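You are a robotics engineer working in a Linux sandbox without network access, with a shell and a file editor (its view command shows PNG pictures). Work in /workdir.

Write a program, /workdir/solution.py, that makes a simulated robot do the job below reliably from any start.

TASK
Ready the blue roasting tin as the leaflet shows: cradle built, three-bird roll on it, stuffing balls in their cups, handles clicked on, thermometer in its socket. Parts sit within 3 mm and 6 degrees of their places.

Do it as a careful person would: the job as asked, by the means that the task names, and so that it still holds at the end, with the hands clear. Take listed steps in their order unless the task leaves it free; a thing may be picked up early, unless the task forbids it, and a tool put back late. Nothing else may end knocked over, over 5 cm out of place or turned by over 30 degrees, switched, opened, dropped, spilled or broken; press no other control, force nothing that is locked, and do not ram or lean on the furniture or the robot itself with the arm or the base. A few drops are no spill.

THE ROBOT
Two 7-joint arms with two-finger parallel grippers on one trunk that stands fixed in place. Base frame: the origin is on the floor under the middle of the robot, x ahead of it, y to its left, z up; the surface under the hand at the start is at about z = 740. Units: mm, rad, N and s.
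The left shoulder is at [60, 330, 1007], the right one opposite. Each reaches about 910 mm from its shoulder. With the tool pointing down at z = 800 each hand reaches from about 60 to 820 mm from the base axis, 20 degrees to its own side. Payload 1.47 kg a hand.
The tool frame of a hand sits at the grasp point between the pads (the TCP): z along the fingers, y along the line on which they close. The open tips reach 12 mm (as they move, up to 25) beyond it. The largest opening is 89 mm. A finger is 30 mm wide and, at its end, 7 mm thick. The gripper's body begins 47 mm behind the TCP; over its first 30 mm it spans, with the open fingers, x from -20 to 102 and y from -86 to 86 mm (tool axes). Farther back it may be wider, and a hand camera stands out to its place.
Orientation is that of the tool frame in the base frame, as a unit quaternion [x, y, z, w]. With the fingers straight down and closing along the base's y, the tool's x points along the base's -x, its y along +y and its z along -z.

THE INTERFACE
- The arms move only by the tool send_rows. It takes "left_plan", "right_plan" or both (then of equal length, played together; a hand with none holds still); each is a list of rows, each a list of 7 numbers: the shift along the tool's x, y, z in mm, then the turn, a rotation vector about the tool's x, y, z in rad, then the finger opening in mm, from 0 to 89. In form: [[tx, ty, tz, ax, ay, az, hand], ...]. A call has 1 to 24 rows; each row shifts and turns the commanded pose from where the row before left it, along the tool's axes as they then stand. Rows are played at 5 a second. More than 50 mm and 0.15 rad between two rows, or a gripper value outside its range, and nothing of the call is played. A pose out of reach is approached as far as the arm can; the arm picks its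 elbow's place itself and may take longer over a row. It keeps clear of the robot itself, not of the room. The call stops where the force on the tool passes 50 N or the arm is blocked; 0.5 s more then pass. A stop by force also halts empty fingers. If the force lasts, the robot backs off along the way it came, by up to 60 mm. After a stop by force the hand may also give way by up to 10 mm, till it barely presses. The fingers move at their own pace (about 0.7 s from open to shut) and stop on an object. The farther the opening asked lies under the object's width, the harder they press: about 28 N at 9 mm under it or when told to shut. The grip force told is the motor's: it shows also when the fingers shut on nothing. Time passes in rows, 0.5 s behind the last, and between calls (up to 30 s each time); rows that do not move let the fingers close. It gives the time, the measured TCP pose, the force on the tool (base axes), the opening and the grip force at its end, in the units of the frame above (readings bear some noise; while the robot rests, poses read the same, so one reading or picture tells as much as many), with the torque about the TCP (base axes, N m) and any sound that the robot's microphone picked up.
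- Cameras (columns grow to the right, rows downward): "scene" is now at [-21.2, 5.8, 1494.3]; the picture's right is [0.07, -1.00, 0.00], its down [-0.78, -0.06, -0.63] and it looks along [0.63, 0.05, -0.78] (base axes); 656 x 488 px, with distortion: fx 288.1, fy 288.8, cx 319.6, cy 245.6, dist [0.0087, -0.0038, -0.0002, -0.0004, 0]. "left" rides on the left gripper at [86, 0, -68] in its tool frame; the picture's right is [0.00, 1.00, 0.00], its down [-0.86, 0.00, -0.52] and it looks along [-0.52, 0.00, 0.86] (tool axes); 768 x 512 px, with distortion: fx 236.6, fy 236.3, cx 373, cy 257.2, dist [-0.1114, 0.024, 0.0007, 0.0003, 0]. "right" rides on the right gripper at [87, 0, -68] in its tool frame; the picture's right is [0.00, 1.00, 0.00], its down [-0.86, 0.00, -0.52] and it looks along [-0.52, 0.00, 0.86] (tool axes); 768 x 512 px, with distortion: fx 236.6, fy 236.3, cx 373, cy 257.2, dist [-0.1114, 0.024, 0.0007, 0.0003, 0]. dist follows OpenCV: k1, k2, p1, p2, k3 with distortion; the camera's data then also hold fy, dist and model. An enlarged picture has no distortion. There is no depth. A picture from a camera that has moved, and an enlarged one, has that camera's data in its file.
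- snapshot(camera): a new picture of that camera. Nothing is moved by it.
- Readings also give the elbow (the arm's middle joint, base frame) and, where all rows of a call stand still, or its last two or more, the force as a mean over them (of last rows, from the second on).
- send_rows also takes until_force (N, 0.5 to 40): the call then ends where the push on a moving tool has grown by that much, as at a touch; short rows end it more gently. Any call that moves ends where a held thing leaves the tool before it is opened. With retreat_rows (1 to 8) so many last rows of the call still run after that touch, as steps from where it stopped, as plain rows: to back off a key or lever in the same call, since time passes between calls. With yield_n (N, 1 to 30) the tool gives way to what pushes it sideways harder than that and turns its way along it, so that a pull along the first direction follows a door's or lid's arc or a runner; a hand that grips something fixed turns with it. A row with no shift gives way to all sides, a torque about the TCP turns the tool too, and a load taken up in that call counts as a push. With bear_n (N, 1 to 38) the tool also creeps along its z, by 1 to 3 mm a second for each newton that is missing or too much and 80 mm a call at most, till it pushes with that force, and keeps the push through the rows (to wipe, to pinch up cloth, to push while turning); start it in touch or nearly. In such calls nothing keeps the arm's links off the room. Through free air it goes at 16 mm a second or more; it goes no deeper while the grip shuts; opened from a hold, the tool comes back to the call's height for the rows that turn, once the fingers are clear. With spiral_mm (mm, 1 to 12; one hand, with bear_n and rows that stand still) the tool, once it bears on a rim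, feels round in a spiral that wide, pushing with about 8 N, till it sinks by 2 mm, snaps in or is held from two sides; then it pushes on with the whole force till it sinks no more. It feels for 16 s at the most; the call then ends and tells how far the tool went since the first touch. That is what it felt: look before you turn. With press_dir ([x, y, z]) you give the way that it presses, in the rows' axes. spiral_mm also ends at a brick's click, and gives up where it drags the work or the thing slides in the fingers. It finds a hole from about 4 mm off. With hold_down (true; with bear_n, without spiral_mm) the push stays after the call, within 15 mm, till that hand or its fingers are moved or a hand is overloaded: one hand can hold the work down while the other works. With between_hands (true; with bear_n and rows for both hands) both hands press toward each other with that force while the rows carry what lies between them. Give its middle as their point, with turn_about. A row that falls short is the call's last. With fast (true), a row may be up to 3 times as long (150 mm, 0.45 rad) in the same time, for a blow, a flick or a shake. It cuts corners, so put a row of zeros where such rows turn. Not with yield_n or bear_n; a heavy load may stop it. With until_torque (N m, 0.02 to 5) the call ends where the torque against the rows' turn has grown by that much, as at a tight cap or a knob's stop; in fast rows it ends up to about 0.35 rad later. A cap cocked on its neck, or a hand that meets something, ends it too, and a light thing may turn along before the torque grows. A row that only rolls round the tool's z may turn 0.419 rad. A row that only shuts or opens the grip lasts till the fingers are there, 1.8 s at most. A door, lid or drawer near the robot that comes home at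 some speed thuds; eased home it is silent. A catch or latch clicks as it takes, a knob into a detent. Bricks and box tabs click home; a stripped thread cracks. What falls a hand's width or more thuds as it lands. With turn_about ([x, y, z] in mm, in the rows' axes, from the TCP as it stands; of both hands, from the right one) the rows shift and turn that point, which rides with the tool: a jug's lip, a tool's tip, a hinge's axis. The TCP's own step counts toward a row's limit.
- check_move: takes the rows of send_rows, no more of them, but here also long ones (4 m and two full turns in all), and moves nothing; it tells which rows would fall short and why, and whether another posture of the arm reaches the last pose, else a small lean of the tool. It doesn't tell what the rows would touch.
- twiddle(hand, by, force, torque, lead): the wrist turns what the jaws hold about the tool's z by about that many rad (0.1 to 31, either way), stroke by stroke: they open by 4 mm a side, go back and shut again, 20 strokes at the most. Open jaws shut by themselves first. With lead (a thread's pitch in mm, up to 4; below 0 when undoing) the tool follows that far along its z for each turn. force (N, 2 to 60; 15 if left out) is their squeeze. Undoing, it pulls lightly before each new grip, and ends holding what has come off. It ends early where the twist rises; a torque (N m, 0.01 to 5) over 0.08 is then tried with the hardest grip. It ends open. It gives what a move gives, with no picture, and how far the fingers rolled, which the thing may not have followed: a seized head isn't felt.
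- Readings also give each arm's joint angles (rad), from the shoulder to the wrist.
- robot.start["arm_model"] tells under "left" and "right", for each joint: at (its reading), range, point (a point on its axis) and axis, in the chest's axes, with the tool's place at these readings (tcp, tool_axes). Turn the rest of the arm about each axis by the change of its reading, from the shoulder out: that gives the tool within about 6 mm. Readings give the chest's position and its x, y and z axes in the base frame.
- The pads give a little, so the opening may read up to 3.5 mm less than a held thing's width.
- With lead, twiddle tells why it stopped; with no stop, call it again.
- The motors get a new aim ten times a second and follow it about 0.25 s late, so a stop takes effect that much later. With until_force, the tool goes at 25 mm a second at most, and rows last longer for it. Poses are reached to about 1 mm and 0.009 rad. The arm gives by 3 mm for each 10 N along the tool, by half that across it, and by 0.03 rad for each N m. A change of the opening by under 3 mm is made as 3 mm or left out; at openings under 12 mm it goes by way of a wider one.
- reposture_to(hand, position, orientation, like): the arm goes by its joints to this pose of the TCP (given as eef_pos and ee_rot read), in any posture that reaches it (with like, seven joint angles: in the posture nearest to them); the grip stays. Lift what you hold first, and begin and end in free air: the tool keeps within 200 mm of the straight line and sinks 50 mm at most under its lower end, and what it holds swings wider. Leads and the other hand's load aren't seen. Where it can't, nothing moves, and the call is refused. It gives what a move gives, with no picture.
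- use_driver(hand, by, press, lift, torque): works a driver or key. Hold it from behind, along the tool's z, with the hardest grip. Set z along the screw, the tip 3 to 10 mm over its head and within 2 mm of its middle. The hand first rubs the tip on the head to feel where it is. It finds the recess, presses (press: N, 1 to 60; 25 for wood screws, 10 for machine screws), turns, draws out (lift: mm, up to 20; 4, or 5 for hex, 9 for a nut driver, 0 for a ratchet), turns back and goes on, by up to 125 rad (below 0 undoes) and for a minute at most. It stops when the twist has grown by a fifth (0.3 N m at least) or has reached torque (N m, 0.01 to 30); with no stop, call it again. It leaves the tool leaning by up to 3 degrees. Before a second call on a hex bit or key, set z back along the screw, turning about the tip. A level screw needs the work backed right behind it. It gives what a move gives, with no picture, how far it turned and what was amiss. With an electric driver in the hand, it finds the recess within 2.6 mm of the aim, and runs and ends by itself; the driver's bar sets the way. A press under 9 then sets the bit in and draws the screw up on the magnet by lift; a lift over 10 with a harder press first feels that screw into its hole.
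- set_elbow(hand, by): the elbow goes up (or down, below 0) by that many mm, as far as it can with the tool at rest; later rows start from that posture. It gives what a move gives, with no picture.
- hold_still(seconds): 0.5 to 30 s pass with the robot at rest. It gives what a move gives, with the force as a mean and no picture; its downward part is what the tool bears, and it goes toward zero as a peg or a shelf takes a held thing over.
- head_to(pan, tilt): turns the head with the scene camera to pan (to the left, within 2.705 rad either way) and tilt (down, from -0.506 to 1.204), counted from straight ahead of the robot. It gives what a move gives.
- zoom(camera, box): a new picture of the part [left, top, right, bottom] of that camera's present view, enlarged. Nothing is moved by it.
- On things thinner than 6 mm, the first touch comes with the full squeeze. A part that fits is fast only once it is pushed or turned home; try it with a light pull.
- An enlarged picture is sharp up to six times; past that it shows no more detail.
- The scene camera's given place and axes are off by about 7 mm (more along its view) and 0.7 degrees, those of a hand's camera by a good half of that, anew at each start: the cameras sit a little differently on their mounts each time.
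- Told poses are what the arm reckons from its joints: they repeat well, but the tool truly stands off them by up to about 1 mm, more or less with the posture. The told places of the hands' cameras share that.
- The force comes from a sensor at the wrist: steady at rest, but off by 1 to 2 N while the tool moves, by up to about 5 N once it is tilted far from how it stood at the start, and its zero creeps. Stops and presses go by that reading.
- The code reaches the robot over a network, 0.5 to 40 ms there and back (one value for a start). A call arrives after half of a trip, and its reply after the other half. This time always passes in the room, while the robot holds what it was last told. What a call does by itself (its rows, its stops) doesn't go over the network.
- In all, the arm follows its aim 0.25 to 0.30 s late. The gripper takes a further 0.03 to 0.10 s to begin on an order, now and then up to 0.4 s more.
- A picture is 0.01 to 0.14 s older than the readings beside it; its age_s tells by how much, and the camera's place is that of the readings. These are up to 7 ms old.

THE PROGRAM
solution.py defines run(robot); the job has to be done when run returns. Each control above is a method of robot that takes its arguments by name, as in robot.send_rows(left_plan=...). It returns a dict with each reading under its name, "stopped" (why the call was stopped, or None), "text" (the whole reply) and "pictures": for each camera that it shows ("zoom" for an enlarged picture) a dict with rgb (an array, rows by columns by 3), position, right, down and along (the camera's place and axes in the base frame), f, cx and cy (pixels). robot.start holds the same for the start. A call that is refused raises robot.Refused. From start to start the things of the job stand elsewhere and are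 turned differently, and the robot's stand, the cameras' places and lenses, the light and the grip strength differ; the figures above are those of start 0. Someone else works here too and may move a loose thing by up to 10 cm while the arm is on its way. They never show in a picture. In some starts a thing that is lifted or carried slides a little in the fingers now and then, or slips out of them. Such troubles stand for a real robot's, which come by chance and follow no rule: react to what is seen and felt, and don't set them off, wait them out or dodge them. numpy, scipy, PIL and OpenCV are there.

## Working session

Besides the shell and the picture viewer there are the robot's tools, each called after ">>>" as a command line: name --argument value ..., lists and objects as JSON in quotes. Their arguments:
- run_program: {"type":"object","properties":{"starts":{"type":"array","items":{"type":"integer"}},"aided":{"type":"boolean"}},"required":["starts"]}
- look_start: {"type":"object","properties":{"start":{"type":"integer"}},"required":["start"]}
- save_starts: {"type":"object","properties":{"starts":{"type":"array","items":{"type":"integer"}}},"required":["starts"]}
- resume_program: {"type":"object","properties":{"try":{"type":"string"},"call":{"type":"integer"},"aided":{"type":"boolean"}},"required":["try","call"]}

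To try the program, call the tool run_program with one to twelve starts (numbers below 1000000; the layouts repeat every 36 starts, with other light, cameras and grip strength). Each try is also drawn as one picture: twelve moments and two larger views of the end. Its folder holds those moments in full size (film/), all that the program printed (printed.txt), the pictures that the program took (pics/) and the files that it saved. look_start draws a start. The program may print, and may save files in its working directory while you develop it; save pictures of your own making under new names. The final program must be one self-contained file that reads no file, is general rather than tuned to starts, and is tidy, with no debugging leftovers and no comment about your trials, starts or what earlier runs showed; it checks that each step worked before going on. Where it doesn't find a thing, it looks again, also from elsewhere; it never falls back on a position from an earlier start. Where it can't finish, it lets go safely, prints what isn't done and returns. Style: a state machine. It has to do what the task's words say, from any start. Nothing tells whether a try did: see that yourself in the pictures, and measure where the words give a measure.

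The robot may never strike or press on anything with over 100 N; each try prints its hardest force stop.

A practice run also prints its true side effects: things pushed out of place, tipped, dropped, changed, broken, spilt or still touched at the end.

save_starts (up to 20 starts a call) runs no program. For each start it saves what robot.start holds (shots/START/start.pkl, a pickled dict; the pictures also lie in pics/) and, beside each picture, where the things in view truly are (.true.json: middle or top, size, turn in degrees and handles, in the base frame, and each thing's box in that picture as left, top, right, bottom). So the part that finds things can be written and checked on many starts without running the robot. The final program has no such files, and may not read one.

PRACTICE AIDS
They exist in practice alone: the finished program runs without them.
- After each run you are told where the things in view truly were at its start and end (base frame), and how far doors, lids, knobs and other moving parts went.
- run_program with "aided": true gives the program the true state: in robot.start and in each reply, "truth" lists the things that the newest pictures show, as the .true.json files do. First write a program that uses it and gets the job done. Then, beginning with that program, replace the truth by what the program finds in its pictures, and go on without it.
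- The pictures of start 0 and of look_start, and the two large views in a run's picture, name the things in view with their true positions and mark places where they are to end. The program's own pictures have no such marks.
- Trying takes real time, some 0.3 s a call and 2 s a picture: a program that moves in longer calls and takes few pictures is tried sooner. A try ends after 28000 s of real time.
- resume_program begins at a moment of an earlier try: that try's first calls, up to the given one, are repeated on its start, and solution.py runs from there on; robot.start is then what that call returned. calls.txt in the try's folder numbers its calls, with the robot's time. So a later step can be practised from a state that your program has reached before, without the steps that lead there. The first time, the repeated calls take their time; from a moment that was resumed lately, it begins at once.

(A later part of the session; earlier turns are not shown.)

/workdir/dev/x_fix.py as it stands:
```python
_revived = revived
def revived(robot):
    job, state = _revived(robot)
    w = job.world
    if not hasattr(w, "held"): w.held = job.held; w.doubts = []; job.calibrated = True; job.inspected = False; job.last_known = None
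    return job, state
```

```bash
cd /workdir && cat src/60_world.py src/70_plan.py; cat dev/x_fix.py dev/x_resume.py dev/mkresume.py dev/lg.py; ls runs
```

```text
# ---------------------------------------------------------------- what is known about the table

class Setback(Exception):
    """A step didn't work out."""


class World:
    """Poses are in the base frame, but that of the held part is in the tool frame.

    doubts are finds that a close look did not bear out."""

    def __init__(self, hands=()):
        self.hands, self.steps = hands, leaflet_steps()
        self.room = self.tin = self.tray = self.stand = self.held = None
        self.leaflets, self.racks, self.loose, self.doubts = [], {}, [], []
        self.lumps, self.cached = np.zeros((0, 3)), (None, None)

    @property
    def places(self):
        return [place for step in self.steps for place in step]

    @property
    def placed(self):
        return [place.part for place in self.places if place.part]

    def due(self):
        """The next place to fill: of the empty ones in the first unfinished step, the hardest to reach."""
        def distance(place):
            return min(np.linalg.norm((self.tin.pose @ place.pose)[:3, 3] - shoulder(side)) for side in (1, -1))

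        empty = ([place for place in step if not place.part] for step in self.steps)
        return max(next(filter(None, empty), []), key=distance, default=None)

    def missing(self, kind):
        return kind.count - sum(thing.kind is kind for thing in (*self.placed, *self.loose, self.held) if thing)

    def mistakes(self):
        return [thing for thing in self.doubts if sum(overlap(thing, other) for other in self.doubts) > 1]

    def things(self, without=None):
        things = self.room, *self.leaflets, *self.racks.values(), self.tin, self.tray, self.stand, *self.placed, *self.loose
        return [thing for thing in things if thing and thing is not without]

    def clutter(self, without=None):
        things = self.things(without)
        state = (len(self.lumps), *(thing.pose.tobytes() for thing in things))
        if state != self.cached[0]:
            self.cached = state, Clutter(np.concatenate([self.lumps] + [thing.skin for thing in things]))
        return self.cached[1]

    def bounds(self):
        """The corners of the part of the table on which the kit may lie."""
        return self.room.pose[:2, 3] + [10, -980], self.room.pose[:2, 3] + [770, -10]

    def in_tin(self, point):
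        return (np.abs(carry(inverse(self.tin.pose), point)[:2]) < (148, 108)).all()

    def floor(self, point):
        on_tray = self.tray and (np.abs(carry(inverse(self.tray.pose), point)[:2]) < 116).all()
        return TABLE + TIN_FLOOR * bool(on_tray or self.in_tin(point))

    def move_tin(self, T):
        self.tin.pose = flat(*T[:2, 3], TABLE, yaw_of(T))
        for place in self.places:
            if place.part:
                place.part.pose = self.tin.pose @ place.pose

    def shade(self, pictures, thing):
        """Tells the pictures what may stand between them and the thing."""
        near = [other for other in self.things(thing) if np.linalg.norm(other.pose[:3, 3] - thing.pose[:3, 3]) < 290]
        for picture in pictures:
            picture.screens = [*picture.fingers, *(solid for other in near for solid in other.solids)]
            if self.held and picture.fingers and thing.kind not in (self.held.kind, self.held.kind.squashed):
                picture.screens += list(self.held.kind.shape.solids_at(picture.tool @ self.held.pose))

    def fit(self, pictures, thing, span):
        """The thing's pose by close pictures, or None if they don't bear it out."""
        span = np.array(span, float)
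        self.shade(pictures, thing)
        if thing.kind.spin_axis is not None:
            span[3 + thing.kind.spin_axis] = 0
        if thing.kind is BALL:
            T, proof = locate_ball(pictures, thing.pose, span)
        else:
            T, proof = locate(pictures, thing.kind.shape, thing.pose, span)
        log("  fit", thing.kind.name, pv(T), "moved", untwist(inverse(thing.pose) @ T), "proof", proof)  #dev
        _FITS.append((thing.kind.name, [p.number for p in pictures], [p.pose for p in pictures], T, proof))  #dev
        return T if proof > thing.kind.proof else None

    def find_room(self, view):
        T, proof = locate([view.picture], ROOM.shape, flat(230, 570, TABLE, 0), [150, 170, 0, 0, 0, 0], 1.5)
        board, board_proof = locate([view.picture], LEAFLET.shape, T @ shift(608, -430), [100, 100, 0, 0, 0, 3], 1.5)
        log("room", pv(T), proof, "leaflet", pv(board), board_proof)  #dev
        if proof < 0.2 or board_proof < 0.4:
            raise Setback("the table's edges or the leaflet are not in sight")
        self.room = Thing(ROOM, T)
        self.leaflets = [Thing(LEAFLET, board), Thing(LEAFLET, board @ shift(-12, -715))]

    def find_tin(self, view):
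        if self.tin and self.in_view(view, self.tin, 1.5):
            return
        found = view.hunt(TIN, *self.bounds(), wipe=False)
        if not found:
            raise Setback("the tin is not in sight")
        ends = [found[0].pose @ flip for flip in HALF_TURNS]
        if self.placed:
            self.move_tin(min(ends, key=lambda T: apart(T, self.tin.pose)[1]))
        else:
            self.tin = Thing(TIN, max(ends, key=lambda T: support([view.picture], TIN.shape, T)))
        log("tin", pv(self.tin.pose))  #dev

    def share_shown(self, pictures, thing):
        """How much of the thing's outline nothing else hides in these pictures."""
        def count():
            return sum(len(picture.outline(thing.kind.shape, thing.pose)[0]) for picture in pictures)

        self.shade(pictures, thing)
        shown = count()
        for picture in pictures:
            picture.screens = []
        return shown / max(count(), 1)

    def in_view(self, view, thing, share):
        """Whether the view shows the thing about where it is thought to be, with that share of the usual proof."""
        self.shade([view.whole], thing)
        proof = locate([view.whole], thing.kind.shape, thing.pose, level_span(thing.pose, 5, 0), 1.0)[1]
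        log("  in view", thing.kind.name, pv(thing.pose), proof)  #dev
        return bool(proof > share * thing.kind.proof)

    def forget_absent(self, view):
        self.loose = [thing for thing in self.loose
                      if self.share_shown([view.whole], thing) < 0.5 or self.in_view(view, thing, 0.7)]

    def hunt(self, view, kind, count=1):
        things = view.hunt(kind, *self.bounds(), count, self.loose + self.mistakes()) if count > 0 else []
        for thing in things:
            height = thing.pose[2, 3] + self.floor(thing.pose[:3, 3]) - TABLE
            thing.pose[:3, 3] = view.picture.at_height(view.picture.project(thing.pose[:3, 3]), height)
            log("  found", kind.name, pv(thing.pose))  #dev
        return things

    def find_parts(self, view):
        """Adds the loose parts that the view shows to those that are known."""
        for thing in (*self.leaflets, self.tin, *self.placed, *self.loose):
            view.cover(thing)
        self.tray = self.tray or next(iter(view.hunt(TRAY, *self.bounds(), wipe=False)), None)
        self.stand = self.stand or next(iter(self.hunt(view, STAND)), None)
        if self.stand:
            view.cover(self.stand)
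            upright = Thing(THERMOMETER, raised(self.stand.pose, 68))
            if self.missing(THERMOMETER) and not any(overlap(upright, other) for other in self.mistakes()):
                self.loose += [upright] * self.in_view(view, upright, 1.5)
        for kind in (ROLL, BALL, HANDLE):
            self.loose += self.hunt(view, kind, self.missing(kind))
        for kind, rack in RACKS.items():
            for row in self.hunt(view, rack.row, self.missing(kind) // kind.count):
                self.racks[kind] = Thing(rack.kind, row.pose)
                self.loose += [Thing(kind, row.pose @ slot) for slot in rack.slots]
        for kind in RACKS:
            self.loose += self.hunt(view, kind, self.missing(kind))
        for thing in filter(None, (self.tray, *self.racks.values())):
            view.cover(thing)
        lumps = view.lumps()
        view.wipe(morph(view.masks["tinted"] | view.masks["brown"], cv2.MORPH_DILATE, 9))
        self.loose += self.hunt(view, THERMOMETER, self.missing(THERMOMETER))
        return lumps[lumps[:, 0] > self.bounds()[0][0]]

    def find_strays(self, view, kind):
        """Like find_parts, for one kind and a close view; it also looks into the tin."""
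        for thing in (*self.leaflets, self.stand, *self.placed, *self.loose):
            if thing:
                view.cover(thing)
        self.loose += self.hunt(view, kind, self.missing(kind))


# ---------------------------------------------------------------- choosing grips and paths

HOVER, LEAST_ROOM, HOOK_OPENING = 70.0, 0.6, 60.0


@dataclass(eq=False)
class Move:
    """One hand takes a thing with the tool at pick, and lets go of it with the tool at put.

    place is None where the thing is only shifted, and grip too where it is dragged by the open fingers."""

    hand: Hand
    thing: Thing
    grip: Grip
    pick: np.ndarray
    put: np.ndarray
    place: Place = None
    shifts: bool = True

    @property
    def opening(self):
        return self.grip.width + self.thing.kind.margin if self.grip else HOOK_OPENING


def backed(T, by=HOVER):
    return T @ shift(0, 0, -by)


class Options:
    """Tool poses for one end of a move, by grip, site and twin. The room round one is checked once it is a favourite."""

    def __init__(self, hand, holds, sites, clutter_at, spread):
        self.side, self.holds, self.clutter_at, self.spread = hand.side, holds, clutter_at, spread
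        self.poses = poses = sites @ np.array([grip.pose for grip in holds])[:, None, None]
        lean = np.degrees(np.arccos(np.clip(-poses[..., 2, 2], -1, 1)))
        self.costs = np.where(lean < 62, 0.03 * lean, np.inf)
        for variants in (poses, backed(poses), raised(poses, 50)):
            able = np.isfinite(self.costs)
            self.costs[able] += strain(hand.side, variants[able]) / 3
        self.checked = np.zeros(self.costs.shape, bool)

    def best(self):
        return self.costs.reshape(len(self.costs), -1).min(1)

    def favourite(self, k):
        return (k, *np.unravel_index(self.costs[k].argmin(), self.costs.shape[1:]))

    def settled(self, k):
        """Whether the favourite with grip k has been checked before; checks it otherwise."""
        index = self.favourite(k)
        if self.checked[index]:
            return True
        T, clutter, shut, room = self.poses[index], self.clutter_at(index[1]), self.holds[k].width, 12.0
        wide = shut + self.spread
        for pose, gap in ((T, wide), (T, shut), (backed(T, 20), wide), (backed(T), wide), (raised(T, 20), shut),
                          (raised(T, 50), shut)):
            room = clutter.round_hand(pose, gap, room) if room > LEAST_ROOM else room
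        for pose in (T, backed(T), raised(T, 50)):
            room = min(room, clutter.round_arm(self.side, pose) / 2) if room > LEAST_ROOM else room
        self.costs[index] += 4 / room - 4 / 12 if room > LEAST_ROOM else np.inf
        self.checked[index] = True
        return False


def plan_move(world, hands, things, goals, rough=False):
    """The easiest way to take one of the things to one of the goal poses, or None. The first hand is preferred."""
    kind = things[0].kind
    holds = [grip for grip in kind.grips if rough or not grip.rough]
    starts = np.array([thing.pose for thing in things])[:, None] @ np.array(kind.twins)
    round_thing = functools.cache(lambda k: world.clutter(things[k]))
    round_goal = world.clutter(things[0] if len(things) == 1 else None)
    choices = [(hand, Options(hand, holds, starts, round_thing, kind.margin),
                Options(hand, holds, np.array(goals)[None], lambda _: round_goal, kind.slack)) for hand in hands]
    extras = np.add.outer(0.7 * np.arange(len(hands)), [grip.cost for grip in holds])
    while True:
        totals = np.array([picks.best() + puts.best() for _, picks, puts in choices]) + extras
        choice, k = np.unravel_index(totals.argmin(), totals.shape)
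        if np.isinf(totals[choice, k]):
            return None
        hand, picks, puts = choices[choice]
        if puts.settled(k) and picks.settled(k):
            pick, put = picks.favourite(k), puts.favourite(k)
            return Move(hand, things[pick[1]], holds[k], picks.poses[pick], puts.poses[put])


def plan_put(world, hand, width, goals):
    """The best of the goal poses for the thing that the hand holds, or None."""
    held, clutter = world.held, world.clutter()
    puts = Options(hand, [Grip(inverse(held.pose), width, 0.0, False)], np.array(goals)[None], lambda _: clutter,
                   held.kind.slack)
    while np.isfinite(puts.best()[0]):
        if puts.settled(0):
            return goals[puts.favourite(0)[2]]
    return None


def seats(world, place):
    """All the poses in which a part may be let go of at its place."""
    twins = place.kind.twins
    if place.kind is BALL:
        twins = spins(Z, (0, 8, -8), HALF_TURNS)
        twins = [turn(Z, 90) @ T for T in twins]
    if place.kind is THERMOMETER:
        twins = [raised(T, 18) for T in twins]
    return world.tin.pose @ place.pose @ np.array(twins)


def rest_spots(world, thing, count=14):
    """Poses in which the thing could be laid down on the free table in front of the robot, the handiest first."""
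    kind, (low, high) = thing.kind, world.bounds()
    taken = cKDTree(world.clutter(thing).points[:, :2])
    spots = np.stack(np.meshgrid(np.arange(max(low[0] + 60, 300), 640, 20), np.arange(-300, 400, 20)), -1).reshape(-1, 2)
    spots = spots[(taken.query(spots)[0] > 45) & [world.floor((x, y, 0)) == TABLE for x, y in spots]]
    spots = spots[np.argsort(np.linalg.norm((spots - [400, 0]) * [1, 1.3], axis=1))]
    rest, chosen, poses = list(kind.rests.values())[-1][-1], [], []
    for spot in spots:
        if len(chosen) < count and all(np.linalg.norm(spot - other) > 50 for other in chosen):
            turned = [flat(*spot, TABLE, yaw) @ rest for yaw in np.arange(0, kind.period or 1, 30)]
            turned = [T for T in turned if taken.query(carry(T, kind.shape.skin[::5])[:, :2])[0].min() > 25
                      and carry(T, kind.shape.skin)[:, 0].min() > low[0] + 25]
            chosen, poses = chosen + [spot] * bool(turned), poses + turned
    return poses


def plan_relay(world, hands, things, goals):
    """A move to a spot from which a second move reaches one of the goals."""
    kind = things[0].kind
    stops = [Thing(kind, T) for T in rest_spots(world, things[0])]
    for _ in range(4):
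        onward = plan_move(world, world.hands, stops, goals) if stops else None
        if not onward:
            return None
        move = plan_move(world, hands, things, onward.thing.pose @ np.array(kind.twins), rough=True)
        if move:
            return move
        stops.remove(onward.thing)
    return None


def plan_drag(world, hands, thing, goals):
< truncated lines 316-421 >
...gnrYtyu3tcXxfldhc4zhew7gr535DHdse6K9Fz1f6LdVdC/IT6KhEuziuF/MfgA9ZXifSo6+RYXwVxyq+YD/65ar6B9VXIfgPHcRPrq6A85Vcdyj+FnZR/GnzA+iqoh9YzjXiO9VVIP/AB66iEcRPqqPjxHeuoRHpUPmAdlWaNq+Mp1lGJ7FG/82IdFbLfkKd1S4MPWEcF/UDrllBHhfTj+iTzQfgBxwWso0L6cX3b4APWUQl5aVv/3oH1Upq1vOeDx4U8raNCvRSURz5gvZTIHowPUv9u3U5fLwXlKZ9v6+vYWC8lskedv2O9FHwuraO29e9oWC9lFP1vyCMfsF4K6Qcc66KEfJh5IuRxfwjWRYlwNW5gXRTfX7AuCurBcQTrokS4Oo5gXZToffX5F9RFIftx/batjyNYFwXlkSdYF4Xsx3X1No0j0v+wDwTropB+3Kdk8ATrn0S4qH+C8sgTrH+CeiKeCD24voH1TyIc/Sn1GDjt42J/Sj/Ad2qsf+LfF+uceD1Y56RZ46K+xCjgtC/L6HdY56RZ46o/sc4J2ol+wzonqIf2KbHf5PvifAfqTkS495vwJ9YzQT2Y92I9E8RpXZr9o9YziZ6r9lOsZ0LvtcfQj/MCo59i3RLEMQ/EuiWRfpVXWLekWesvND9g3RLSz+9VaDzBuiUhDzd4gvVJUJ7mRwZPsD5JpEfUJ2nW8ur7Yn2SSL+e5xvvi3VIEKd9C/y+ah2SSF6c6yR5zFeNdsQ6JJGeAt6r/7pYbyTCxfmIJshjf8d6IxGu2o/1RlDen5tGnPKrGb1dsK5IhOM8Xcij/VhXhJ7L9mA/kvpxXDPsx3ogkbzqf6wHgvrRfqwHEsnjPrFGrMefY23W8qIuxKhRlyOMR8w3j+v7paH+RhNxHAdn9Pk+1t+IcGwvoYfyCqh7gLg/B036p3X5wsAXGUc/9/Vj/Y0wrkH9jQgX5/ojPehPLy/qb0S457+YX2D9DZSP+CPsXNxD9oj6G02wE/2J9Tea4J/In30c62+EcdDgIdbZiPSo8QHrbES4Gh+wzgbaiXzDOhtNeC76B+tskP5p2b5YZ6NZ46p/sJ5GGE/Zb0I/rctBPY0myI8BT7CeBtqziOM71H9Ae9BvWE8jjLMGf7CeRtOom+HtwboZkR7MB4T+xSlYDzTGU6ybgXooz4G6GaO1/arfsG5GWC9q6f7ptvQ8uVufD5X5BtRziPR7vyGOfpP6MQ+Beg6RvOq3bkvnm5fHfhrsh/5VGf6p6nPHwp4KziFG8ur+jcrwW9XS+2nV0vtp1TLyH8NvwX7Mf6AOhu8XFdTBCPlGi/IEN8T19RDDPyX7R8jT/jT2j7CH8iv2j9RvvBflVy29P5YGr/LaP8sBV/NerPMQ4ep3OqzzgHrovFVLX0/DOg+oB+MY1nmI9Ku8wjoPIR+AOg/NGlfjD9Z5QJy+48O5b3wunkfAOg+oh/bXwbnvUbQfv+PDuX7Sb+D0Hd/gCdZ5IP8AT7DOQ4SLOg9oD+WfRvzBOg8oT+sYUOch5EtGPME6D6O1fAF88PLqegXWeSD9+B0f6jw04bm0nxDqAJB+/I5v8AHrPKA99H3fiLdY5wHlab8l1HlAPZRvt/T5HdZ5CPlbS1/HwDoPozWu9nes84DyuG6JdR58HMA6D81aP/Z3tc4D2kP7vqDOA74vfa832hfrPJD+ScN+zOehzsMoyNO8gPM0r0cdF7DOQ8hLoc5DhOP3RyFP36ON/AHrMyBO3zf36eMs1mGI5EUdhpBfGfJYVyHMf+F81vYaH7Sjgfu8azvoGatx9dwxyi/WuHrueLuP23A+C/UUjBfDfqTa4/sR2b+bniviJOk3cN/upH/S0M/yvh+h/UXcj1B+bIr0i/NZ5H8D9/2I9O+R9uD5Yi+P54sRX7VT1zO2k+QL4I96vpj0A3/wfHGEi30ykR6xLwLtWbXb0L/bsJ9xEZciPSp/8HxxhIu4gfYsGvIRf9TzxainYLwA/kj7DZ4gf/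AcsbcTzxF7/XiOOJJX+YPniBFH/uA5YpSP+KOeI47sVPmD54jxvZA/eI4Y5TH+4DlixJE/eI4YceQPniMm+6cM/YY8xh88R+xxPEe8vT5/Wmg8wXPEKB/xRMgXhvwiy2OccUL/LkO/gS8yjuOUeo54u3GOGPVgnMFzxCiPPMFzxIhHPFHPEaP82JQuj+MUniP2duI54gjHfuqGOMZ59RxxpEfsh4z0qHkCniOO8ELzP54jjuxR+ymeI0Z59D+eI0Z7MM7jOWLEsZ/iOeIIR/4LeRxn8RzxduMcMekHf+I54u3GOeLtxjlifC76H88Roz0YJ/EcMelnvND4j+eI/fviOeJIHv0s5HE8wnPEEY5xRurfTfrVOIPniFEP+hnPEaMfFif152KcwXPEHsdzxIhj3MZzxBGu+hPPEaM8+hPPEW83zhFHejBuiOeiP/EcMb4v8hbPEZP9ELfxHLGXx3PEXj+eI47kxTlilKf5GpyTjXCVn3iOOMJVfuI5YrKfcTXfxnPEIU82+IbniCMc46SQR//gOeIILzT/4Dli0o/zC+abwGk+AueIIxznI4P8EM4RR7g6juA5YpTHPArPEUf4dZp/8Bwx2onjOJ4jRj3oHzxHHPIf7i8eRz4IHPmA54hDvmeMm3iOGHHsL3iOGO3B/oLniLcb54gjeXV+hOeIQ94yq/MZzxEjju2F54hDvjGrxxk8RxzyAeO5eI4YcYr/s8RPN8RVeTxHHOI2P3cQH2b1cQrPEQfezurjHZ4jDnyY1efFeI44tG9H5zmeIw5+7ujjC54jDn7u6HEGzxEH/3f0cQ3PCwf/d4zxsaPHfzzPG/wP50kRp3UwOE8a4q3xvniedLtxnjTSj/1U6CH+dIxxB86Top20DtbR4wyeJyX9Bo55I54nJf8b8jg/wvOk0XMH/AEcz41GuNiPGsY7o93x3GikR13/xHOjiNN4yu3un6uOL3hulOw3cIyTeG4U5Wk87VC+IeykfMNodzw3inpo/YrbXejBdsfzoSEewvlQH7fxfGikR213PB+6rcbVOInnQyN7MN5K+zHOG/0dz4ciTutRcD4U/UDrUXA+lPTjuhO3u/ADrofg+VDSj+uWRrvjOdAwrsE50G21vG93jwt5WgeDc6Aoj+2O50Aje7C/S/27dTv9OVCUp3ysra9D4jnQyB51/oXnQPG5tA7W1r934DnQ7eh/Qx7bHc+BhjwEzomEvIX5IOQLA8d1aTzvifJ+n4nnP573RD0Y//G8Z4Sr8R/Pe0bvq+fJcN6T7Md1trYe//G8J8ojH/C8J9mP659tiv/S/3W7q+c9/2/lZh9j+VnV8S3slqK1Vq0pU5pUIspSkB1mtAVZvbs0hJfhJdSXcAt0p90und2WnZGduq1zZ+veO/dut6wCySzO3U2YW8qLmmKbIjYm2Fmx3aKgexuU8FMBMcYQiB3Tkhr9g3Gmd55zz/mcc+rKH83sl5PzPL/vc56Xe873FD/s6yTO84F9nbRnPLCvk35UPBg/fH+yr1Ph5M36SXDem+zrdDxgH7F/U97h6N+cHuKmz24GOHlj/yZx3qfs31T+uxE/7N8kTn7YvzmDcckP+zQVXvgxvLFPk374zmSfJnGX9/M8hH2aatxwf7FP030X39vJ/mI/JnG+u9iPqfyHccJ+zOmhf54nY3pcV09P1p39mPKOTdadfZe0d78vknVn36XyY/oup4f24Xex71L5j9/Jfh0N7uq5/rvC/kplb/oCnD3fe8m6sL9S3gMtty4FN/rDadhzP7KPUuFxnbQVz5N9lHJ/tWKe2S+pcP4+NfacJ/sl3bh8L7WSezOZJ/silX3IJ/si6Z/zZF+ksqe+ZXA++3UvePjeY9+inP+t+Pcm+xYVHvLGfkA5P9EPqOw5n2Jv+v4UfgrzCfv+OJ/SfyfncDJP9t8pPM7PJPHG/juFkzfr/0g8zyqxL/130xi3fnc8bjfhofTfyfmJ/rvpIT6YP/MSnh/jx+Ux0Gc3Dfs64o19djOYT8VzHv1inA/5YZ+dnLc+TsJ+ujIu++mUH57/xn81j/xJcq6yn45+yA/76dT8Q37YTye/u5uOh3GNFz32NPCReeen8EOc/Fj/vHfQ/6XsQ37YN0c/3F/sm5P7IuGB/XHKPqxLsj9ueoiH+4v9cTOwd/ddwg/742jfHe7HsD9O7qlm/N5gH5yyD/Ol7INTeLiP2AdHe/e7D3069EMe2AdHe/LAPjiFM59Q8LCOwH43+iE/7HfjfBgn7Hebxrh8b7Dfzfnn76NmfF+wz0vu5YQf9nnRnvywz0vhps9rBvNx741kH7HPi/Z8b7DPS+5l9Hkp+zD/xj4vZR/+PmKfl/PP+hr6vKYxrtN7oA/I+Wd9DX1exF3dDX1Azj/ra+jzor3Tw6DPi3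7cu64Zv4fZ5yXvh2b8O4t9XjNDPPydyD4v2jPvwT6vmaTPa3ron/nVsM+L83F1efR58XtdfS1ZX/Z5Of+NZP58T6LPawb27l3q3xXFT3gess9L3kvo81I46wvG3tWVkvuRfV7EXf3iaFy/YN/WTNIf0Ss8oD+iV3hDf4SyN7+bFG7ON+KVx038074+xMP+CDVPU29y/ufi76rPxfbdxL5K7Mt6Ea8neDfBqwQv8e/mP5/4T+yrxL7Ef8HZH9FL+iOKf/ZH0F7FibHvJvaVtzd1BzXPLuLE+k/wyuPmnOwl/RG9pD+CfiqPm7ok7Rkn7I8gruIk7I+gvYqTsD/C+Uf8sD9C4dyn45u40QP0kv4I5cfoAZQf7lMzLvlnf4Sbf8PNJ9yn7I+gPflnfwTnU/e4uaeIc5+yP0LhjH9j301wxX/YH+H8g0/2R/SS/ohe0h/Bcck/+yM4H56T7I9w/j3ejeKf/RHle9kfoezJs7HnfcT+CIXznLH+55z/8JxhfwT9kGf2R5CHqhGPy3OG/REFZ38EcZ7b7I9QeMgn+yNoTz7ZH9FL+iOUH54bZlzyyf4Ifi/jlv0Rbv44t9kfUezZH1H8sz9C2Zv+CNozPtkfofAwPtkfofAwPtkf4ebvcd6DBief7I8gTn7YH0F78sP+CIV3I37YH+H8N2L7eoJ3Pb4Efgp+OuKH/REKD+8R9kfQnu8o9kf0kv4I5SeMH/ZH9JL+CPohP+yPkPeP3y8FZzwYnPHA/gh57yX3JvsjiHO/sD+C8+F+YX9EL+mPUPbh7yP2R8i7pRPHM/sjiHO92B8h741OfM6wP0LeA8m47I8g7s7/jovP8U08tGd/RC/pj5DzoRPfU+yPkLjtxPcd+yMkHjrx72L2R8j6tuM4Z3+E8NyO7xf2RwjP7ficYX+E8N+O7zX2Rwj/7eR+bMfvN/Y7EKcf9jsI/9DbK9zoGeT8TMal3l75IQ9mXJcPaSfnczve79Tbc1zGLfX2xLnvqLenvTuf2+7+MvN091fbvZesf4+bfK/j/4j1T1297CPo6nuJrl75CdeXuvrlIR7uL+rq1Xy4T+38eT604/OcunriLo8BXT15cHkM6Oqdf+Yr/PoaHvg7mrp65x/rS/28nHvQzy8P7cv6FtzYuzwJ9PO05/pSP6/mw/1r/c/F8yz6edq7+3ohzlNRP6/mE77PqZ/nuC5PAt0v7V2eZCFeX+rn5T6C3k/uL7/uxr6b4MxPUidP+1Kn6yU6efrhuU2dvMLDc5s6efW98XtpIX4vUSdPP+6d5tfd2HPdqZN382cebMGd25Z/5LGphyfO/U49PO257tTD049ad+OHvy+oh1c4+bF+Epz3GvXw8r6C7l3eV9C9Lw9xo2fuASc/1L0T531H3bvy3414oO6dOHmg7l3eh9A5K7zwYPihvp1++K6jvp24y9v47w317WrccF9Q3y7v2GRfUMdOnO8c6tiV/3DdqWNfHvrnfh/T4/K7qGOXd2CyjtSr0969z5N1pF5d+TF69eWhfTh/6tXlfeLXxeCujubnH+rSlb3R3Tl7vpeSc5X6c4UbXcQy7LlfqD9XeFyHasW8UWdO3N3vLfe7zNhzPtSZu3F57yTzoZ5c2Yf8UE9O/5wP9eRy3vr1Knj4/qFuXM7PVvy7ibpxOcc8DwUP9zt14Ao/FfmnrlvOh1Z8L1C/rezjcxI6ao5bdNSyr6GjXh7ig3Xn700/T+PH/T6FjnoZ9nXwQx11D/Opjjj/RifM+dQ9fhr8DM4Nvy6hjrqMSx218sPzyviv5vF7OTkfqKOmH/JDHXUv0VHTvuio5fdXM45/6qiXgY/MOz+FH+Lkx/rn+QmdsLIP+aGOmn4qj5/a5MeenwkP1FEr+7B+QR318hAP9xd11D3Yu/M84Yc6atp3h/sx1FHL+dyM703qqJV9mAejjlrh4T6ijpr27vdC091rxg95oI6a9uSBOmqFh3Uu6qgVbnTU9EN+qKPmfBgn1FEvY1ze+9RRO//83dGM7wvqqOXeTPihjpr25Ic6aoUbHXUP83H3dbKPqKOmfR28UUddeKCuuAec/FBXrPBwf1FXTHtXR4aumH7ce6MZv5eoK5b7FPpb4tUcfl94Hoy9y7cnPFB/uzzEw31E/W0P9u494++j4ifcR9Tfyj0L/a3CmZ809i7/nJyr1N8Sd/nPo3H+k/rJfqKf7Jd5Qj9J+/pdsX03sa+8vclT9YfzHPj/ncR/glceN/nJfqKf7Cf6SfqpPG7y0rSvD3HLf4JXDTdPo5+kfX0+tu8m9tW8nSf1kwo3+Z/ih/rJfqKfVH5M3Uf5MXUfjkv+qZ9082+4+ZhzRo1r9JO0J//UT3I+dY+bc4Z4hXWhflLhjH9j301wxX+on3T+wSf1k/1EP9lP9JMcl/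xTP8n5VIm94j/UT3I+jH/qJ8v3Uj+p7Mmzsa8Se/JM/aTzP+f8h+cM9ZP0Q56pnyQPVSMel+cM9ZMFp36SOM9t6icVHvJJ/STtySf1k/1EP6n88Nww45JP6if5vYxb6ifd/HFuUz9Z7KmfLP6pn1T2Rj9Je8Yn9ZMKD+OT+kmFh/FJ/aSbv8d5DxqcfFI/SZz8UD9Je/JD/aTCuxE/1E86/43Yvp7gXY8vgZ+Cn474oX5S4eE9Qv0k7fmOon6yn+gnlZ8wfqif7Cf6SfohP9RPyvvH75eCMx4MznigflLee8m9Sf0kce4X6ic5H+4X6if7iX5S2XO9jB/37urE8Uz9JHGuF/WT8t7oxOcM9ZPyHkjGpX6SuDv/Oy4+xzfx0J76yX6in5TzoRPfU9RPStx24vuO+kmJh457bxc8jFvqJxUe3gvUT8q6eD8DntvxOUP9pPDfju816ieF/3ZyP7bj9xv1k8T5bqHuUeEcN9TRyTmQzJM6LuEfOq5zQ/viv+DGPvBf+AztySd1XGo+PDes/7l4nkXHRXt3bizEv5ep41LzCd8J1HFxXPd7DXoV2rvfa9BxSfyjDi77xa+vse8mOPMh1GvRvuh2+olei364T6nXUnh4r1Gvpb43Pp8X4vOZei36cfeCX19jz/WlXsvNn7+7oX8oOHVZxLl/qcuiPdeXuiz6Uetr/PDdQl2WwsmD9ZPgjHPqr+R8hv7q3BA3Opw+cPJA/RVxdY6N6XHJA/VXnCe/l/oruUegz1F4+V7DA3VW9MN7hDor4u73nf+uUGelxmU8D34XJPFMPRVx5m+pp1L+w3Wknurc0D/345gel/Onbkrh3I/GnnFI3ZTCw/wndVPnhvbhPKmPIu7y5H6eoT5K2Zt6urNHnFMHpXCjgzoHe8YzdVAKD/cR9U7E3f0IvRPtOS71TnKOJeNS16Tsw++lron+3TnpeS54+B6gfknOpVZ8H1GnpPBwH1GnJPurFZ+H1B1J/Lfic5W6IGUf8kN9jsKNPqef6HDkd42fz9gmzn1R8DIfc49Qh9MHXvf44HsTvOhw+okOh/ZFhyP7Dnob4iOYP/U2CicP1j/ft9CTKPuQB+pt6Kfy+KlNHox/6mpkXzfjvBZ1NeeGeBif1NX0Ye/Oq4QH6mpoX3Q15xJdjZwbyfdSP0N7l4f33zumcXde+e+1/o/Efvi91M/QnutOnYzCw3wddTL0Qx6ok1H25MH44TlAnYzyH647dTJy3kLnIOdzwgP1MLQnD9TDKNzoYTgfdy8k8U89DO3JA3UvxMkDdS8Kj/Pb0L3Q3uX/oXuhH3ffNeN7lroXuaegeyFezeF96Hkw9uSBuhfnv2HjlroX+iEP1L0QJw/Ut8j9BX2Lwpm3MfZO55Cce9S3EHd5oaNxXoj19C3HBR/w73Hzu5J4NcTDerrzP8THNN6dc35MHUThJn44br3hxjU8cz5VYl/ix/n3uDlPih/W08v3sp6u7Mmzsa8Se/LMerrzP+f8m3jmuCON2A95Zj2dPCiezbgjCW914KynE6+DN9bTFR7yyXo67ckn6+klHlhPV35MXpfjkk/W0/m9jFvW0938h3hYTy/2rKcX/6ynK3tTT6c945P1dIWH8cl6usLD+GQ93c3f4+Y+JU4+WU8nTn5YT6c9+WE9XeHdiB/W053/RmxfT/Cux5fAT8FPR/ywnq7w8B5hPZ32ip+wnq7wpYgf1tM5T8VPWE+nH/LDenr5LtbTFc54MDjjgfX0Mi7r6eX8YT2dOPcL6+mcD/cL6+nFP+vpyp7rZfxwvVhPV3gYz6yn0w/Xi/V04hXmyXq63F+JH9bT5RzuuPgc38RDe9bT5dz24w7Oh058T7GeLnHbie871tMlHlBPV3gYt6ynKzy8F1hPl3XxfgY8t+NzhvV04b8d32uspwv/7eR+bMfvN9bTifPdwnq6wjluWE8XPlEfX0vq4wVnfVb4R71D+Ed9lnjl8ZA31mfLd7E+Sz9cd9ZnFR6ek6zPqu+N9/tCvN9Zn6Ufd84sxPcC67PK3uRt3Pz5Tk7WkXVYhZs6LO25jqzD0o9aR+OH9x3rsArn91o/fMei3ir7F/XWtaTequxPR9/LeivxUm8t+4j1VuW/G30X661ynqB+p/DyXeZ7WVelH54nrKsSd+98P/+wrirvwCQOWT8lruYf1k+V/3BdWD8t6876qdxrCc+sk9Ke8cM6qcKXonmyTlrih/VQedcl82E9VO6FZP+yHir3RcvxUHBT9yx8su4p7yvUPeW8asXfxfqmwpci/6xvyvmQ+GcdU9mH82cdU/a756fg4f3IeqXsIz/Pgofjsv4o8dOKzxPWGSUeUB+Ud5r3M7aJx3GCuttaUneT90bT7ceC0/+Y8XO3nSfrXxIPzfh3KOtf8s5pxr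yx/qX8DPZ1gpf6F/2U/D/tS/1rLal/SXwm38v6F+1d3sx/75jG3fvBf6/1fyT2w+9l/Yv2FXDWvxQe/r5m/Yt+yAPrX8o+3u+of60l9S/lP1x31r/kXka9Q86BhAfWv2hPHlj/Uripf3E+7h2SxD/rX7QnD6x/EScPrH8pPM5Hof5Fe5evQ/2LfrgvWP9SOONhcD6j/kW81L/WkvoX7ckD61/Of8PGLetf9EMeWP8iTh5Y/5J7BPUvhS/hu4w980usf8l9dNT5Nzh5Y/1L9i/y3qNJHWE0qSMofMC/92N+n9K+PufsTR1hNKkjKD8mb8lx6wne9XiJH+KmjuDmP8TDOkKxZx2h+GcdQdmbOgLtR+YcbvLkCjf5Luff42Y/clzyyToCxyWfrCOUcVlHIE5+WEegPflhHUHh3Ygf1hGc/0ZsX0/wrseXwE/BT0f8sI6g8FPgZ3wT53409oqfsI4wmtQRlJ8wflhHGE3qCPRDflhHKN/FOoLCGQ8GZzywjlDGZR1hNKkjEOd+YR2B8+F+YR1hNKkjKHuul/HD9WIdQeFhPLOOQD9cL9YRiFeYJ+sIxZ51BOLu/O+4+BzfxEN71hFGkzqCnA+d+J5iHUHithPfd6wjSDygjqDwMG5ZR1B4eC+wjiDr4v0MeG7H5wzrCMJ/O77XWEcQ/tvJ/dh25/+AZ9QFiPPdwjqCwjluWEcQPlFH2FHiH3WEHUm9QHhGvYA458l8tcJNvpr2FfwzPyzrgvzwjiF+GvM0eOA/XEfmh3cM8fCeYn5Y4gH5SYWbPLC8K5APpB/yzDwwcfdOS+bJfK/Ep48Hg6t5hvle5T/kmfnewjPzuqNDnHEV5nVlvyS8Ma8r96bnIczfKpzjhvlb2Y8t910FN3naHbB3+64Vz5P5WIUvRfww7yrnJPKuyj6cD/OrCg/jh3lUWceWi88w/yn3i7cf8IY85w7gI4g35jnlPMTvWeGzGb97mbfcMcTD72L+UHhOxmX+kPYj8w4P9zvzh7SvPG7yRfRT97jJH9K+As78ocLDdzXzh/RDHpg/VPbkIcwf7sC4I0ec/1MRD8wfynmOfJHsi4QH5g9pTx6YP1S4yR9yPuSB+UPOh/HA/KGc88gfEicPzB8qPP4divwh7d3vdOQP6Yf7gvlDhTMewvwh8ZI/LOcM84e0Jw/MHzr/Ddynyb5g/nAU9owH5g/lHEb+UO5H5A8VvoTvCvOHyn947jF/SJy8MX84muS7JpN812SS71L2Jt9F+/K7RuEmn6Nw87vM+fe4iR+OW0/wrsfNPiJe4qeMy3wXcfLDfBftyQ/zXQrvRvww3+X8N2L7eoJ3Pb4EfsJ8V8GZ71L4KfAzvol3I36Y75pM8l2TSb5L+Qnjh/muySTfRT/kh/mu8l3Mdymc8WBwxgPzXWVc5rsmk3wXce4X5rs4H+4X5rsmk3yXsud6GT9cL+a7FB7GM/Nd9MP1Yr6LeIV5Mt9V7JnvIs75M99V/DPfJeeb5y3Md8n5gHyXwsN5Mt9FnH6Y71J4GLfMdyk8vBeY75J18X7CfJfCu5Ef5ruE/7Y7l8J8F3H6Yb6L+AjPvcSe+a7JJN8lfCLftSfJd+1J8l3CM/JdxT/zWgo3eS3hGfkr4Rn5qz1D/DTGDfNICjd5JLmvkZegH/LMPBJxd78jTyLr6/k0uJpPmC9S/sN4Y15I4VyXMC8kcZXwwLyQ3C/+e8O8kMI5bpgXkrhtue8quMkL7YE915d5IeIuzpEXknhO/DAvpOzD+TAvpPAwTpgXmkzyP8IP8jx7gJc8jOx3/L4QHprxu475nOKH+Rnhx/sx9nwfMk+i8EF8AmeeROHhe4x5EvpR8xnX9vV552ewvh43eZI9GHfkiPNv8iTOP3DmSSROEh6YJ6E9eWCeROEmT8L5kAfmSTifkeS7yAPzJMTJA/MkCo9/vyBPQnv3+w55Evrpzjs/p8HDuPZDHpgnIV7yJGXfMU9Ce/LAPInz37BxyzwJ/ZAH5kmIkwfmSeS+QJ5E4Uv4rjBPovyH5w/zJMTJG/Mk6/jJF2x77s8ti7OLN3cW75hdPLH1g9O/vW9x+9QFJ7a+Y+OviV+cX9x+YuvUTQdvWTzw9XWiJi7oLJ7YNju1/+CtG2YHntrAfmnd6MB31v8a/GfihVu2dBanjk5dPHXl1FUTW9qLUy87tnj94vaJCya2Tmxd/79eefy63/2Lz099atf/rNae3n3Pv9/5qvtXzjzwtXbj1DtrL/9s49uH9zR37a796z/uedX9tYMnn13dsFt9+E/G/+mGt9Xe+8yT77j2qsO73v32pz7d/di7Vl7ylmOXfXX0rSvbr75m6odrq7Uv/f6F7/r1vcd2bXne//1nTX30rR/aPzP46Ddv/DVxzfr3PN/071mf/uVXHj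3x4dZqrTg8fuhHj1zxy2dr1z1958O3vP8nznz9rV988YmFO3duDrfyxLcu/bnmTfd98fL3fa/+3u3f31nsX/S+y8Z//jP37dz0t/L0Nx/b9vgnXnee0z+x7fD+W2anFqcunvjJ9X9t3Tt9aHb9H28udhsWH5q+49YNi+ObXzuzf+9ti8+/Nv82efaz19wta1N7/K5nL/rvy8/WLvzMjQee3tncdeOrX/+bP/PMJ8varDy09oUbv3Dz4drJz7/0j5+68vCu1xx6w0df8NKztebbn1ub2iPP3P/kdxdWV+449/IfXr/9nvP9uBfO3DH7PDPdWIZ3n9z6no1l2N2+cdt947+yculHL6xv0HrDd3526W8/tbDrkgf++aFLvrRz5dhr//Rv1tZWV3bf1ppdeMtlK1e/bP8jZ65545lsGe4988RffuTUvee9DDO337R33+YWecU6cOGhqf0fmD2kaJ/ad/stwy1z7f93y2x87CeOn7n3xR9ej7kHr126aud1j371x17yV7/1e4/XXvHKj3/gsSf7tX/4hff0fuTBNz06EJqurtz1Z1fsvnL/6391509d8b0fvP8P/vzLm/bfv/TY0ldevevRTX8r//Jf9z7w8J3nG3PPfc2hffsO/h9L85HGY9/+XHu1NveVNxz++6v2r0z99UMXnbzobG3LN1Yf/6PO12o/fvAPL/jgDQdWdh/98hM/WJ/tg6/71sW/ceC62pbLHvzpN/7Hd2tHn/30pUfW7b/5ax+/5HOfvH7l774x0XqkvbpyZttrn61dfd475EWz6xvg5tv3rc/2nev/vOjQvtmbb9p728bSTGx57muOLb7mfwGBBU5Z')))
    job = _revive(plain, {}, robot)
    _CALLS[2] = call
    for h in job.hands: h.note(robot.start) if h.name + "_eef_pos" in robot.start else None
    _CALLS[0] = 0
    fresh = Job.__new__(Job)
    for k, v in getattr(Job, "_defaults", {}).items():
        if not hasattr(job, k): setattr(job, k, v)
    return job, State[name]
def run(robot):
    job, state = revived(robot)
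    if "experiment" in globals(): return experiment(job, state)
    job.run(state)
import sys,glob,pickle,base64,zlib,subprocess
# mkresume.py RUN STATE [extra.py ...] : builds solution.py that resumes from that checkpoint
d=sorted(glob.glob(f'/workdir/runs/{sys.argv[1]}*'))[0]
raw=open(f'{d}/state{int(sys.argv[2]):03d}.pkl','rb').read()
name,call,_=pickle.loads(raw)
open('/workdir/dev/x_resume.py','w').write(f'''
import base64, zlib
def revived(robot):
    name, call, plain = pickle.loads(zlib.decompress(base64.b64decode({base64.b64encode(zlib.compress(raw))!r})))
    job = _revive(plain, {{}}, robot)
    _CALLS[2] = call
    for h in job.hands: h.note(robot.start) if h.name + "_eef_pos" in robot.start else None
    _CALLS[0] = 0
    fresh = Job.__new__(Job)
    for k, v in getattr(Job, "_defaults", {{}}).items():
        if not hasattr(job, k): setattr(job, k, v)
    return job, State[name]
def run(robot):
    job, state = revived(robot)
    if "experiment" in globals(): return experiment(job, state)
    job.run(state)
''')
subprocess.run(['python3','/workdir/build.py','/workdir/dev/x_resume.py',*sys.argv[3:]])
print('try',d.split('/')[-1],'call',call,'state',name)
import sys,glob,re
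# lg.py RUN from to [grep]
d=sorted(glob.glob(f'/workdir/runs/{sys.argv[1]}*'))[0]
L=open(d+'/log.txt').read().split('\n')
a=int(sys.argv[2]) if len(sys.argv)>2 else 0; b=int(sys.argv[3]) if len(sys.argv)>3 else len(L)
pat=sys.argv[4] if len(sys.argv)>4 else ''
for i,l in list(enumerate(L))[a:b]:
    if pat and not re.search(pat,l): continue
    l=re.sub(r'\s+',' ',l).replace('[ ','[').replace(' ]',']').replace(' z 0.000 0.000 1.000','').replace('-0.000','0').replace('0.000','0')
    l=re.sub(r'(left|right) joints allow[^\]]*\]','',l)
    if 'q' not in sys.argv[5:]: l=re.sub(r' q \[[^\]]*\]','',l)
    print(i,l[:330])
002_start0
003_start2
004_start2
005_start2
006_start2
007_start13
008_start0
008_start1
008_start10
008_start3
008_start4
008_start5
008_start6
008_start7
008_start8
008_start9
009_start0
010_start0
011_start0
012_start0
013_start0
014_start0
015_start0
016_start0
017_start0
018_start0
019_start0
```

```bash
cd /workdir && sed -n '/^def plan_drag/,$p' src/70_plan.py; echo ------; cat dev/x_fix.py; echo -----; cat dev/ed.py; echo ----; cat dev/plantest.py; echo ---; cat dev/tinset.py | head -30
```

```text
def plan_drag(world, hands, thing, goals):
    """A move that hooks the open fingers behind a handle and draws it out to where it can be gripped."""
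    clutter = world.clutter(thing)
    for distance, lean, twin, flip, hand in itertools.product((90, 75, 60, 45, 30), (15, 25, 35, 42, 49), HALF_TURNS,
                                                              HALF_TURNS, hands):
        toward = thing.pose @ twin @ turn(Z, 90)
        pick = (toward @ shift(-12 - 9.5 * np.tan(np.radians(lean)), 0, -2) @ turn(X, 180) @ turn(Y, -lean)
                @ shift(-15, 0, -fingertips(HOOK_OPENING)) @ flip)
        slides = [shift(*toward[:3, 0] * by) for by in np.linspace(0, distance, 5)]
        poses = [slide @ T for slide in slides[::2] for T in (pick, backed(pick))]
        if (np.isfinite(strain(hand.side, np.array(poses))).all()
                and all(clutter.gap_to(carry(slide, thing.skin)) > 5 for slide in slides[1:])
                and all(clutter.round(hand.side, T, HOOK_OPENING) > 2 for T in poses)):
            before, thing.pose = thing.pose, slides[-1] @ thing.pose
            onward = plan_move(world, world.hands, [thing], goals) or plan_relay(world, world.hands, [thing], goals)
            thing.pose = before
            if onward:
                return Move(hand, thing, None, pick, slides[-1] @ pick)
    return None


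def plan_step(world, hands, things, place):
    """A move straight to the place, or else one that makes such a move possible."""
    goals = seats(world, place)
    move = plan_move(world, hands, things, goals)
    if move:
        move.place, move.shifts = place, False
    move = move or plan_relay(world, hands, things, goals)
    for thing in things if place.kind is HANDLE else ():
        move = move or plan_drag(world, hands, thing, goals)
    return move


def within_reach(side, T):
    """T, drawn in toward the shoulder as far as the arm needs."""
    inward = unit((shoulder(side) - T[:3, 3]) * [1, 1, 0])
    poses = np.array([shift(*(inward * by)) @ T for by in range(0, 200, 10)])
    return poses[(posture(side, poses)[0][:, 3] > 0.66).argmax()]


def detours(side, A, B):
    """Ways from A to B as lists of stops: straight, then over ever higher arches, then round by chance."""
    def lifted(T, height):
        return within_reach(side, raised(T, height - T[2, 3])) if height > T[2, 3] else T

    for height in (0, 850, 875, 900, 930, 970):
        yield [A, lifted(A, height), lifted(B, height), B]
    random = np.random.default_rng(0)
    for k in range(400):
        stops = []
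        for near, far in ((A, B), (B, A)):
            T = (near if random.random() < 0.7 else far).copy()
            T[:3, 3] = near[:3, 3] + (far - near)[:3, 3] * random.uniform(0, 0.5)
            scatter = (30 + k / 3) * random.normal([-0.4, -0.4 * side, 0.8], 0.7)
            stops.append(within_reach(side, shift(*scatter) @ T))
        yield [A, *stops, B]


def plan_path(hand, goal, clutter, load=None):
    """Straight legs from the hand's pose to goal that keep clear, or None. load: points on what the hand holds."""
    def room(T):
        space = clutter.round(hand.side, T, max(hand.opening, hand.gap), 16)
        if load is not None:
            points = carry(T, load)
            space = min(space, clutter.gap_to(points), points[:, 2].min() - TABLE)
        return space

    def passable(path):
        if np.abs(np.diff(posture(hand.side, path)[0], axis=0)).max() > 0.6:
            return False
        if np.isinf(strain(hand.side, path[2:], 0.15)).any():
            return False
        needs = np.min([0.7 * space - 1 + 0.08 * np.linalg.norm(path[:, :3, 3] - T[:3, 3], axis=1)
                        for T, space in ends], 0)
        return all(room(path[k]) >= min(needs[k], 14) for k in np.random.default_rng(0).permutation(len(path)))

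    ends = [(T, room(T)) for T in (hand.aim, goal)]
    for stops in detours(hand.side, hand.aim, goal):
        legs = [sweep(hand.side, A, B) for A, B in zip(stops, stops[1:]) if A is not B]
        if passable(np.concatenate(legs)):
            return legs
    return None


def viewpoint(hand, clutter, point, distance, twist_by=0.0, lean=0.0):
    """A pose from which the hand's camera sees the point, the camera's side turned by twist_by from outward."""
    outward = unit((point - shoulder(hand.side))[:2])
    yaw = np.degrees(np.arctan2(outward[1], outward[0])) + twist_by
    for farther, more_lean, slant in itertools.product((0, 40, 90), (0, 15, 30), (31, 15, 0)):
        T = tool_pose((0, 0, 0), yaw, outward * min(lean + more_lean, 40))
        ray = carry(T @ turn(Y, -slant), Z)
        T = shift(*(point - (distance + farther) * ray - carry(T, hand.camera_on_tool[:3, 3]))) @ T
        if strain(hand.side, T) < 3 and clutter.round(hand.side, T, hand.opening) > 18:
            return T
    return None


------
_revived = revived
def revived(robot):
    job, state = _revived(robot)
    w = job.world
    if not hasattr(w, "held"): w.held = job.held; w.doubts = []; job.calibrated = True; job.inspected = False; job.last_known = None
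    return job, state
-----
def sub(f,a,b,n=1):
    f='/workdir/src/'+f if not f.startswith('/') else f
    import glob
    f=glob.glob(f+'*')[0]
    s=open(f).read(); assert s.count(a)>=1,(f,a)
    assert n!=1 or s.count(a)==1,('ambiguous',f,a)
    open(f,'w').write(s.replace(a,b))
def block(f,start,end,new):
    import glob
    f=glob.glob('/workdir/src/'+f+'*')[0]
    s=open(f).read(); assert s.count(start)==1,(f,start,s.count(start)); i=s.index(start); j=s.index(end,i+len(start)) if end else len(s)
    open(f,'w').write(s[:i]+new+s[j:])
----
import sys; sys.path.insert(0,'/workdir/dev')
import v; v.log=lambda *a:None
from v import *
from u import start
KINDS={k.name:k for k in (ROOM,LEAFLET,TIN,TRAY,STAND,FRAME,ROD,ROLL,BALL,HANDLE,THERMOMETER)}
class FR:
    def __init__(s,k): s.start=start(k); s.start.setdefault('stopped',None); s.start.setdefault('text','')
def world_of(k):
    d=pickle.load(open(f'/workdir/dev/world{k}.pkl','rb')); w=World(); w.lumps=d['lumps']
    for n,T in d['things']:
        t=Thing(KINDS.get(n),T)
        if n=='table': w.room=t
        elif n=='leaflet': w.leaflets.append(t)
        elif n=='rack': k=(FRAME,ROD)[len(w.racks)]; t.kind=RACKS[k].kind; w.racks[k]=t
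        elif n in('tin','tray','stand'): setattr(w,n,t)
        else: w.loose.append(t)
    return w
def ang(T):
    y,l=tool_angles(T); return '(%4.0f %4.0f %3.0f y%4.0f l%2.0f)'%(*T[:3,3],y,np.linalg.norm(l))
if __name__=='__main__':
  verbose='v' in sys.argv
  for k in [int(a) for a in sys.argv[1:] if a!='v']:
    w=world_of(k); hands=[Hand(FR(k),n) for n in('left','right')]
    w.hands=list(hands)
    for h in hands: h.aim=h.pose=h.rest
    out=[]; T0=time.time()
    for it in range(30):
        pl=w.due()
        if not pl: break
        kind=pl.kind; t0=time.time()
        m=plan_step(w,hands,[t for t in w.loose if t.kind is kind],pl)
        if not m: out.append(kind.name+':NONE'); t=[t for t in w.loose if t.kind is kind][0]; out.append(str(t.pose[:3,3].round())); w.loose.remove(t); pl.part=t; t.pose=w.tin.pose@pl.pose; continue
        t1=time.time(); h=m.hand; s=h.name[0]
        if h is not hands[0]:
            if plan_path(hands[0],hands[0].rest,w.clutter()) is None: s+='!park'
            hands[0].aim=hands[0].rest; hands.reverse()
        if not m.grip:
            h.opening=h.gap=60; s+='!to'*(plan_path(h,backed(m.pick),w.clutter()) is None); h.aim=backed(m.put); m.thing.pose=m.put@inverse(m.pick)@m.thing.pose; out.append(s+'>drag'); continue
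        h.opening=h.gap=m.grip.width+kind.margin
        if plan_path(h,backed(m.pick),w.clutter()) is None: s+='!to'+ang(h.aim)+ang(backed(m.pick))
        w.loose.remove(m.thing); held=inverse(m.pick)@m.thing.pose; h.opening=h.gap=m.grip.width
        h.aim=raised(m.pick,50)
        if plan_path(h,raised(m.put,50),w.clutter(),carry(held,kind.shape.skin[::2])) is None: s+='!carry'+ang(h.aim)+ang(raised(m.put,50))
        h.aim=backed(m.put); m.thing.pose=m.put@held
        if m.place: m.place.part=m.thing
        else: w.loose.append(m.thing); s+='>rest'
        if verbose: print(kind.name,s,ang(m.pick),ang(m.put),'%.1f %.1f'%(t1-t0,time.time()-t1))
        out.append(s)
    print(k,round(time.time()-T0),' '.join(out))
---
import sys; sys.path.insert(0,'/workdir/dev')
from fits import *
class R: start={}
def state(r,n): return v._revive(pickle.load(open(f'/workdir/runs/{rundir(r)}/state{n:03d}.pkl','rb'))[2],{},R)
def tinset(r,truth):
    L=open(f'/workdir/runs/{rundir(r)}/log.txt').read().split('\n'); F=[f for f in fits(r) if f[0]=='tin']; k=-1; out=[]; cp=None; st=''
    for l in L:
        if l.startswith('== '): st=l[3:]
        if l.startswith('checkpoint'): cp=int(l.split()[1])
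        m=re.match(r' +([lr]) t .* gap ([\d.]+)',l)
        if m: side,gap=m.group(1),float(m.group(2))
        if l.startswith('  fit tin'):
            k+=1
            if st not in('CARRY','CHECK'): continue
            job=state(r,cp+(st=='CHECK')); h=[h for h in job.hands if h.name[0]==side][0]
            p=pic(r,F[k][1][0],F[k][2][0]); p.tool=p.told@inverse(h.camera_on_tool)
            fingers=Shape(mesh=100.0)
            for (low,high),s in itertools.product(finger_boxes(gap),(1,-1)): fingers.box(low*[1,s,1],high*[1,s,1])
            p.fingers=list(fingers.solids_at(p.tool)); job.world.move_tin(truth)
            job.world.shade([p],job.world.tin,job.held if st=='CARRY' else None); p.number=F[k][1][0]; p.fields={}
            out.append((r,side,st,len(job.world.placed),p.number,p.pose,p.screens,[(t.kind.name,t.pose) for t in job.world.placed]))
    return out
if __name__=='__main__':
    T=flat(665,60,740,-90)
    S=tinset('011',T)+tinset('015',T); pickle.dump(S,open('/workdir/dev/tinset.pkl','wb')); print(len(S))
```

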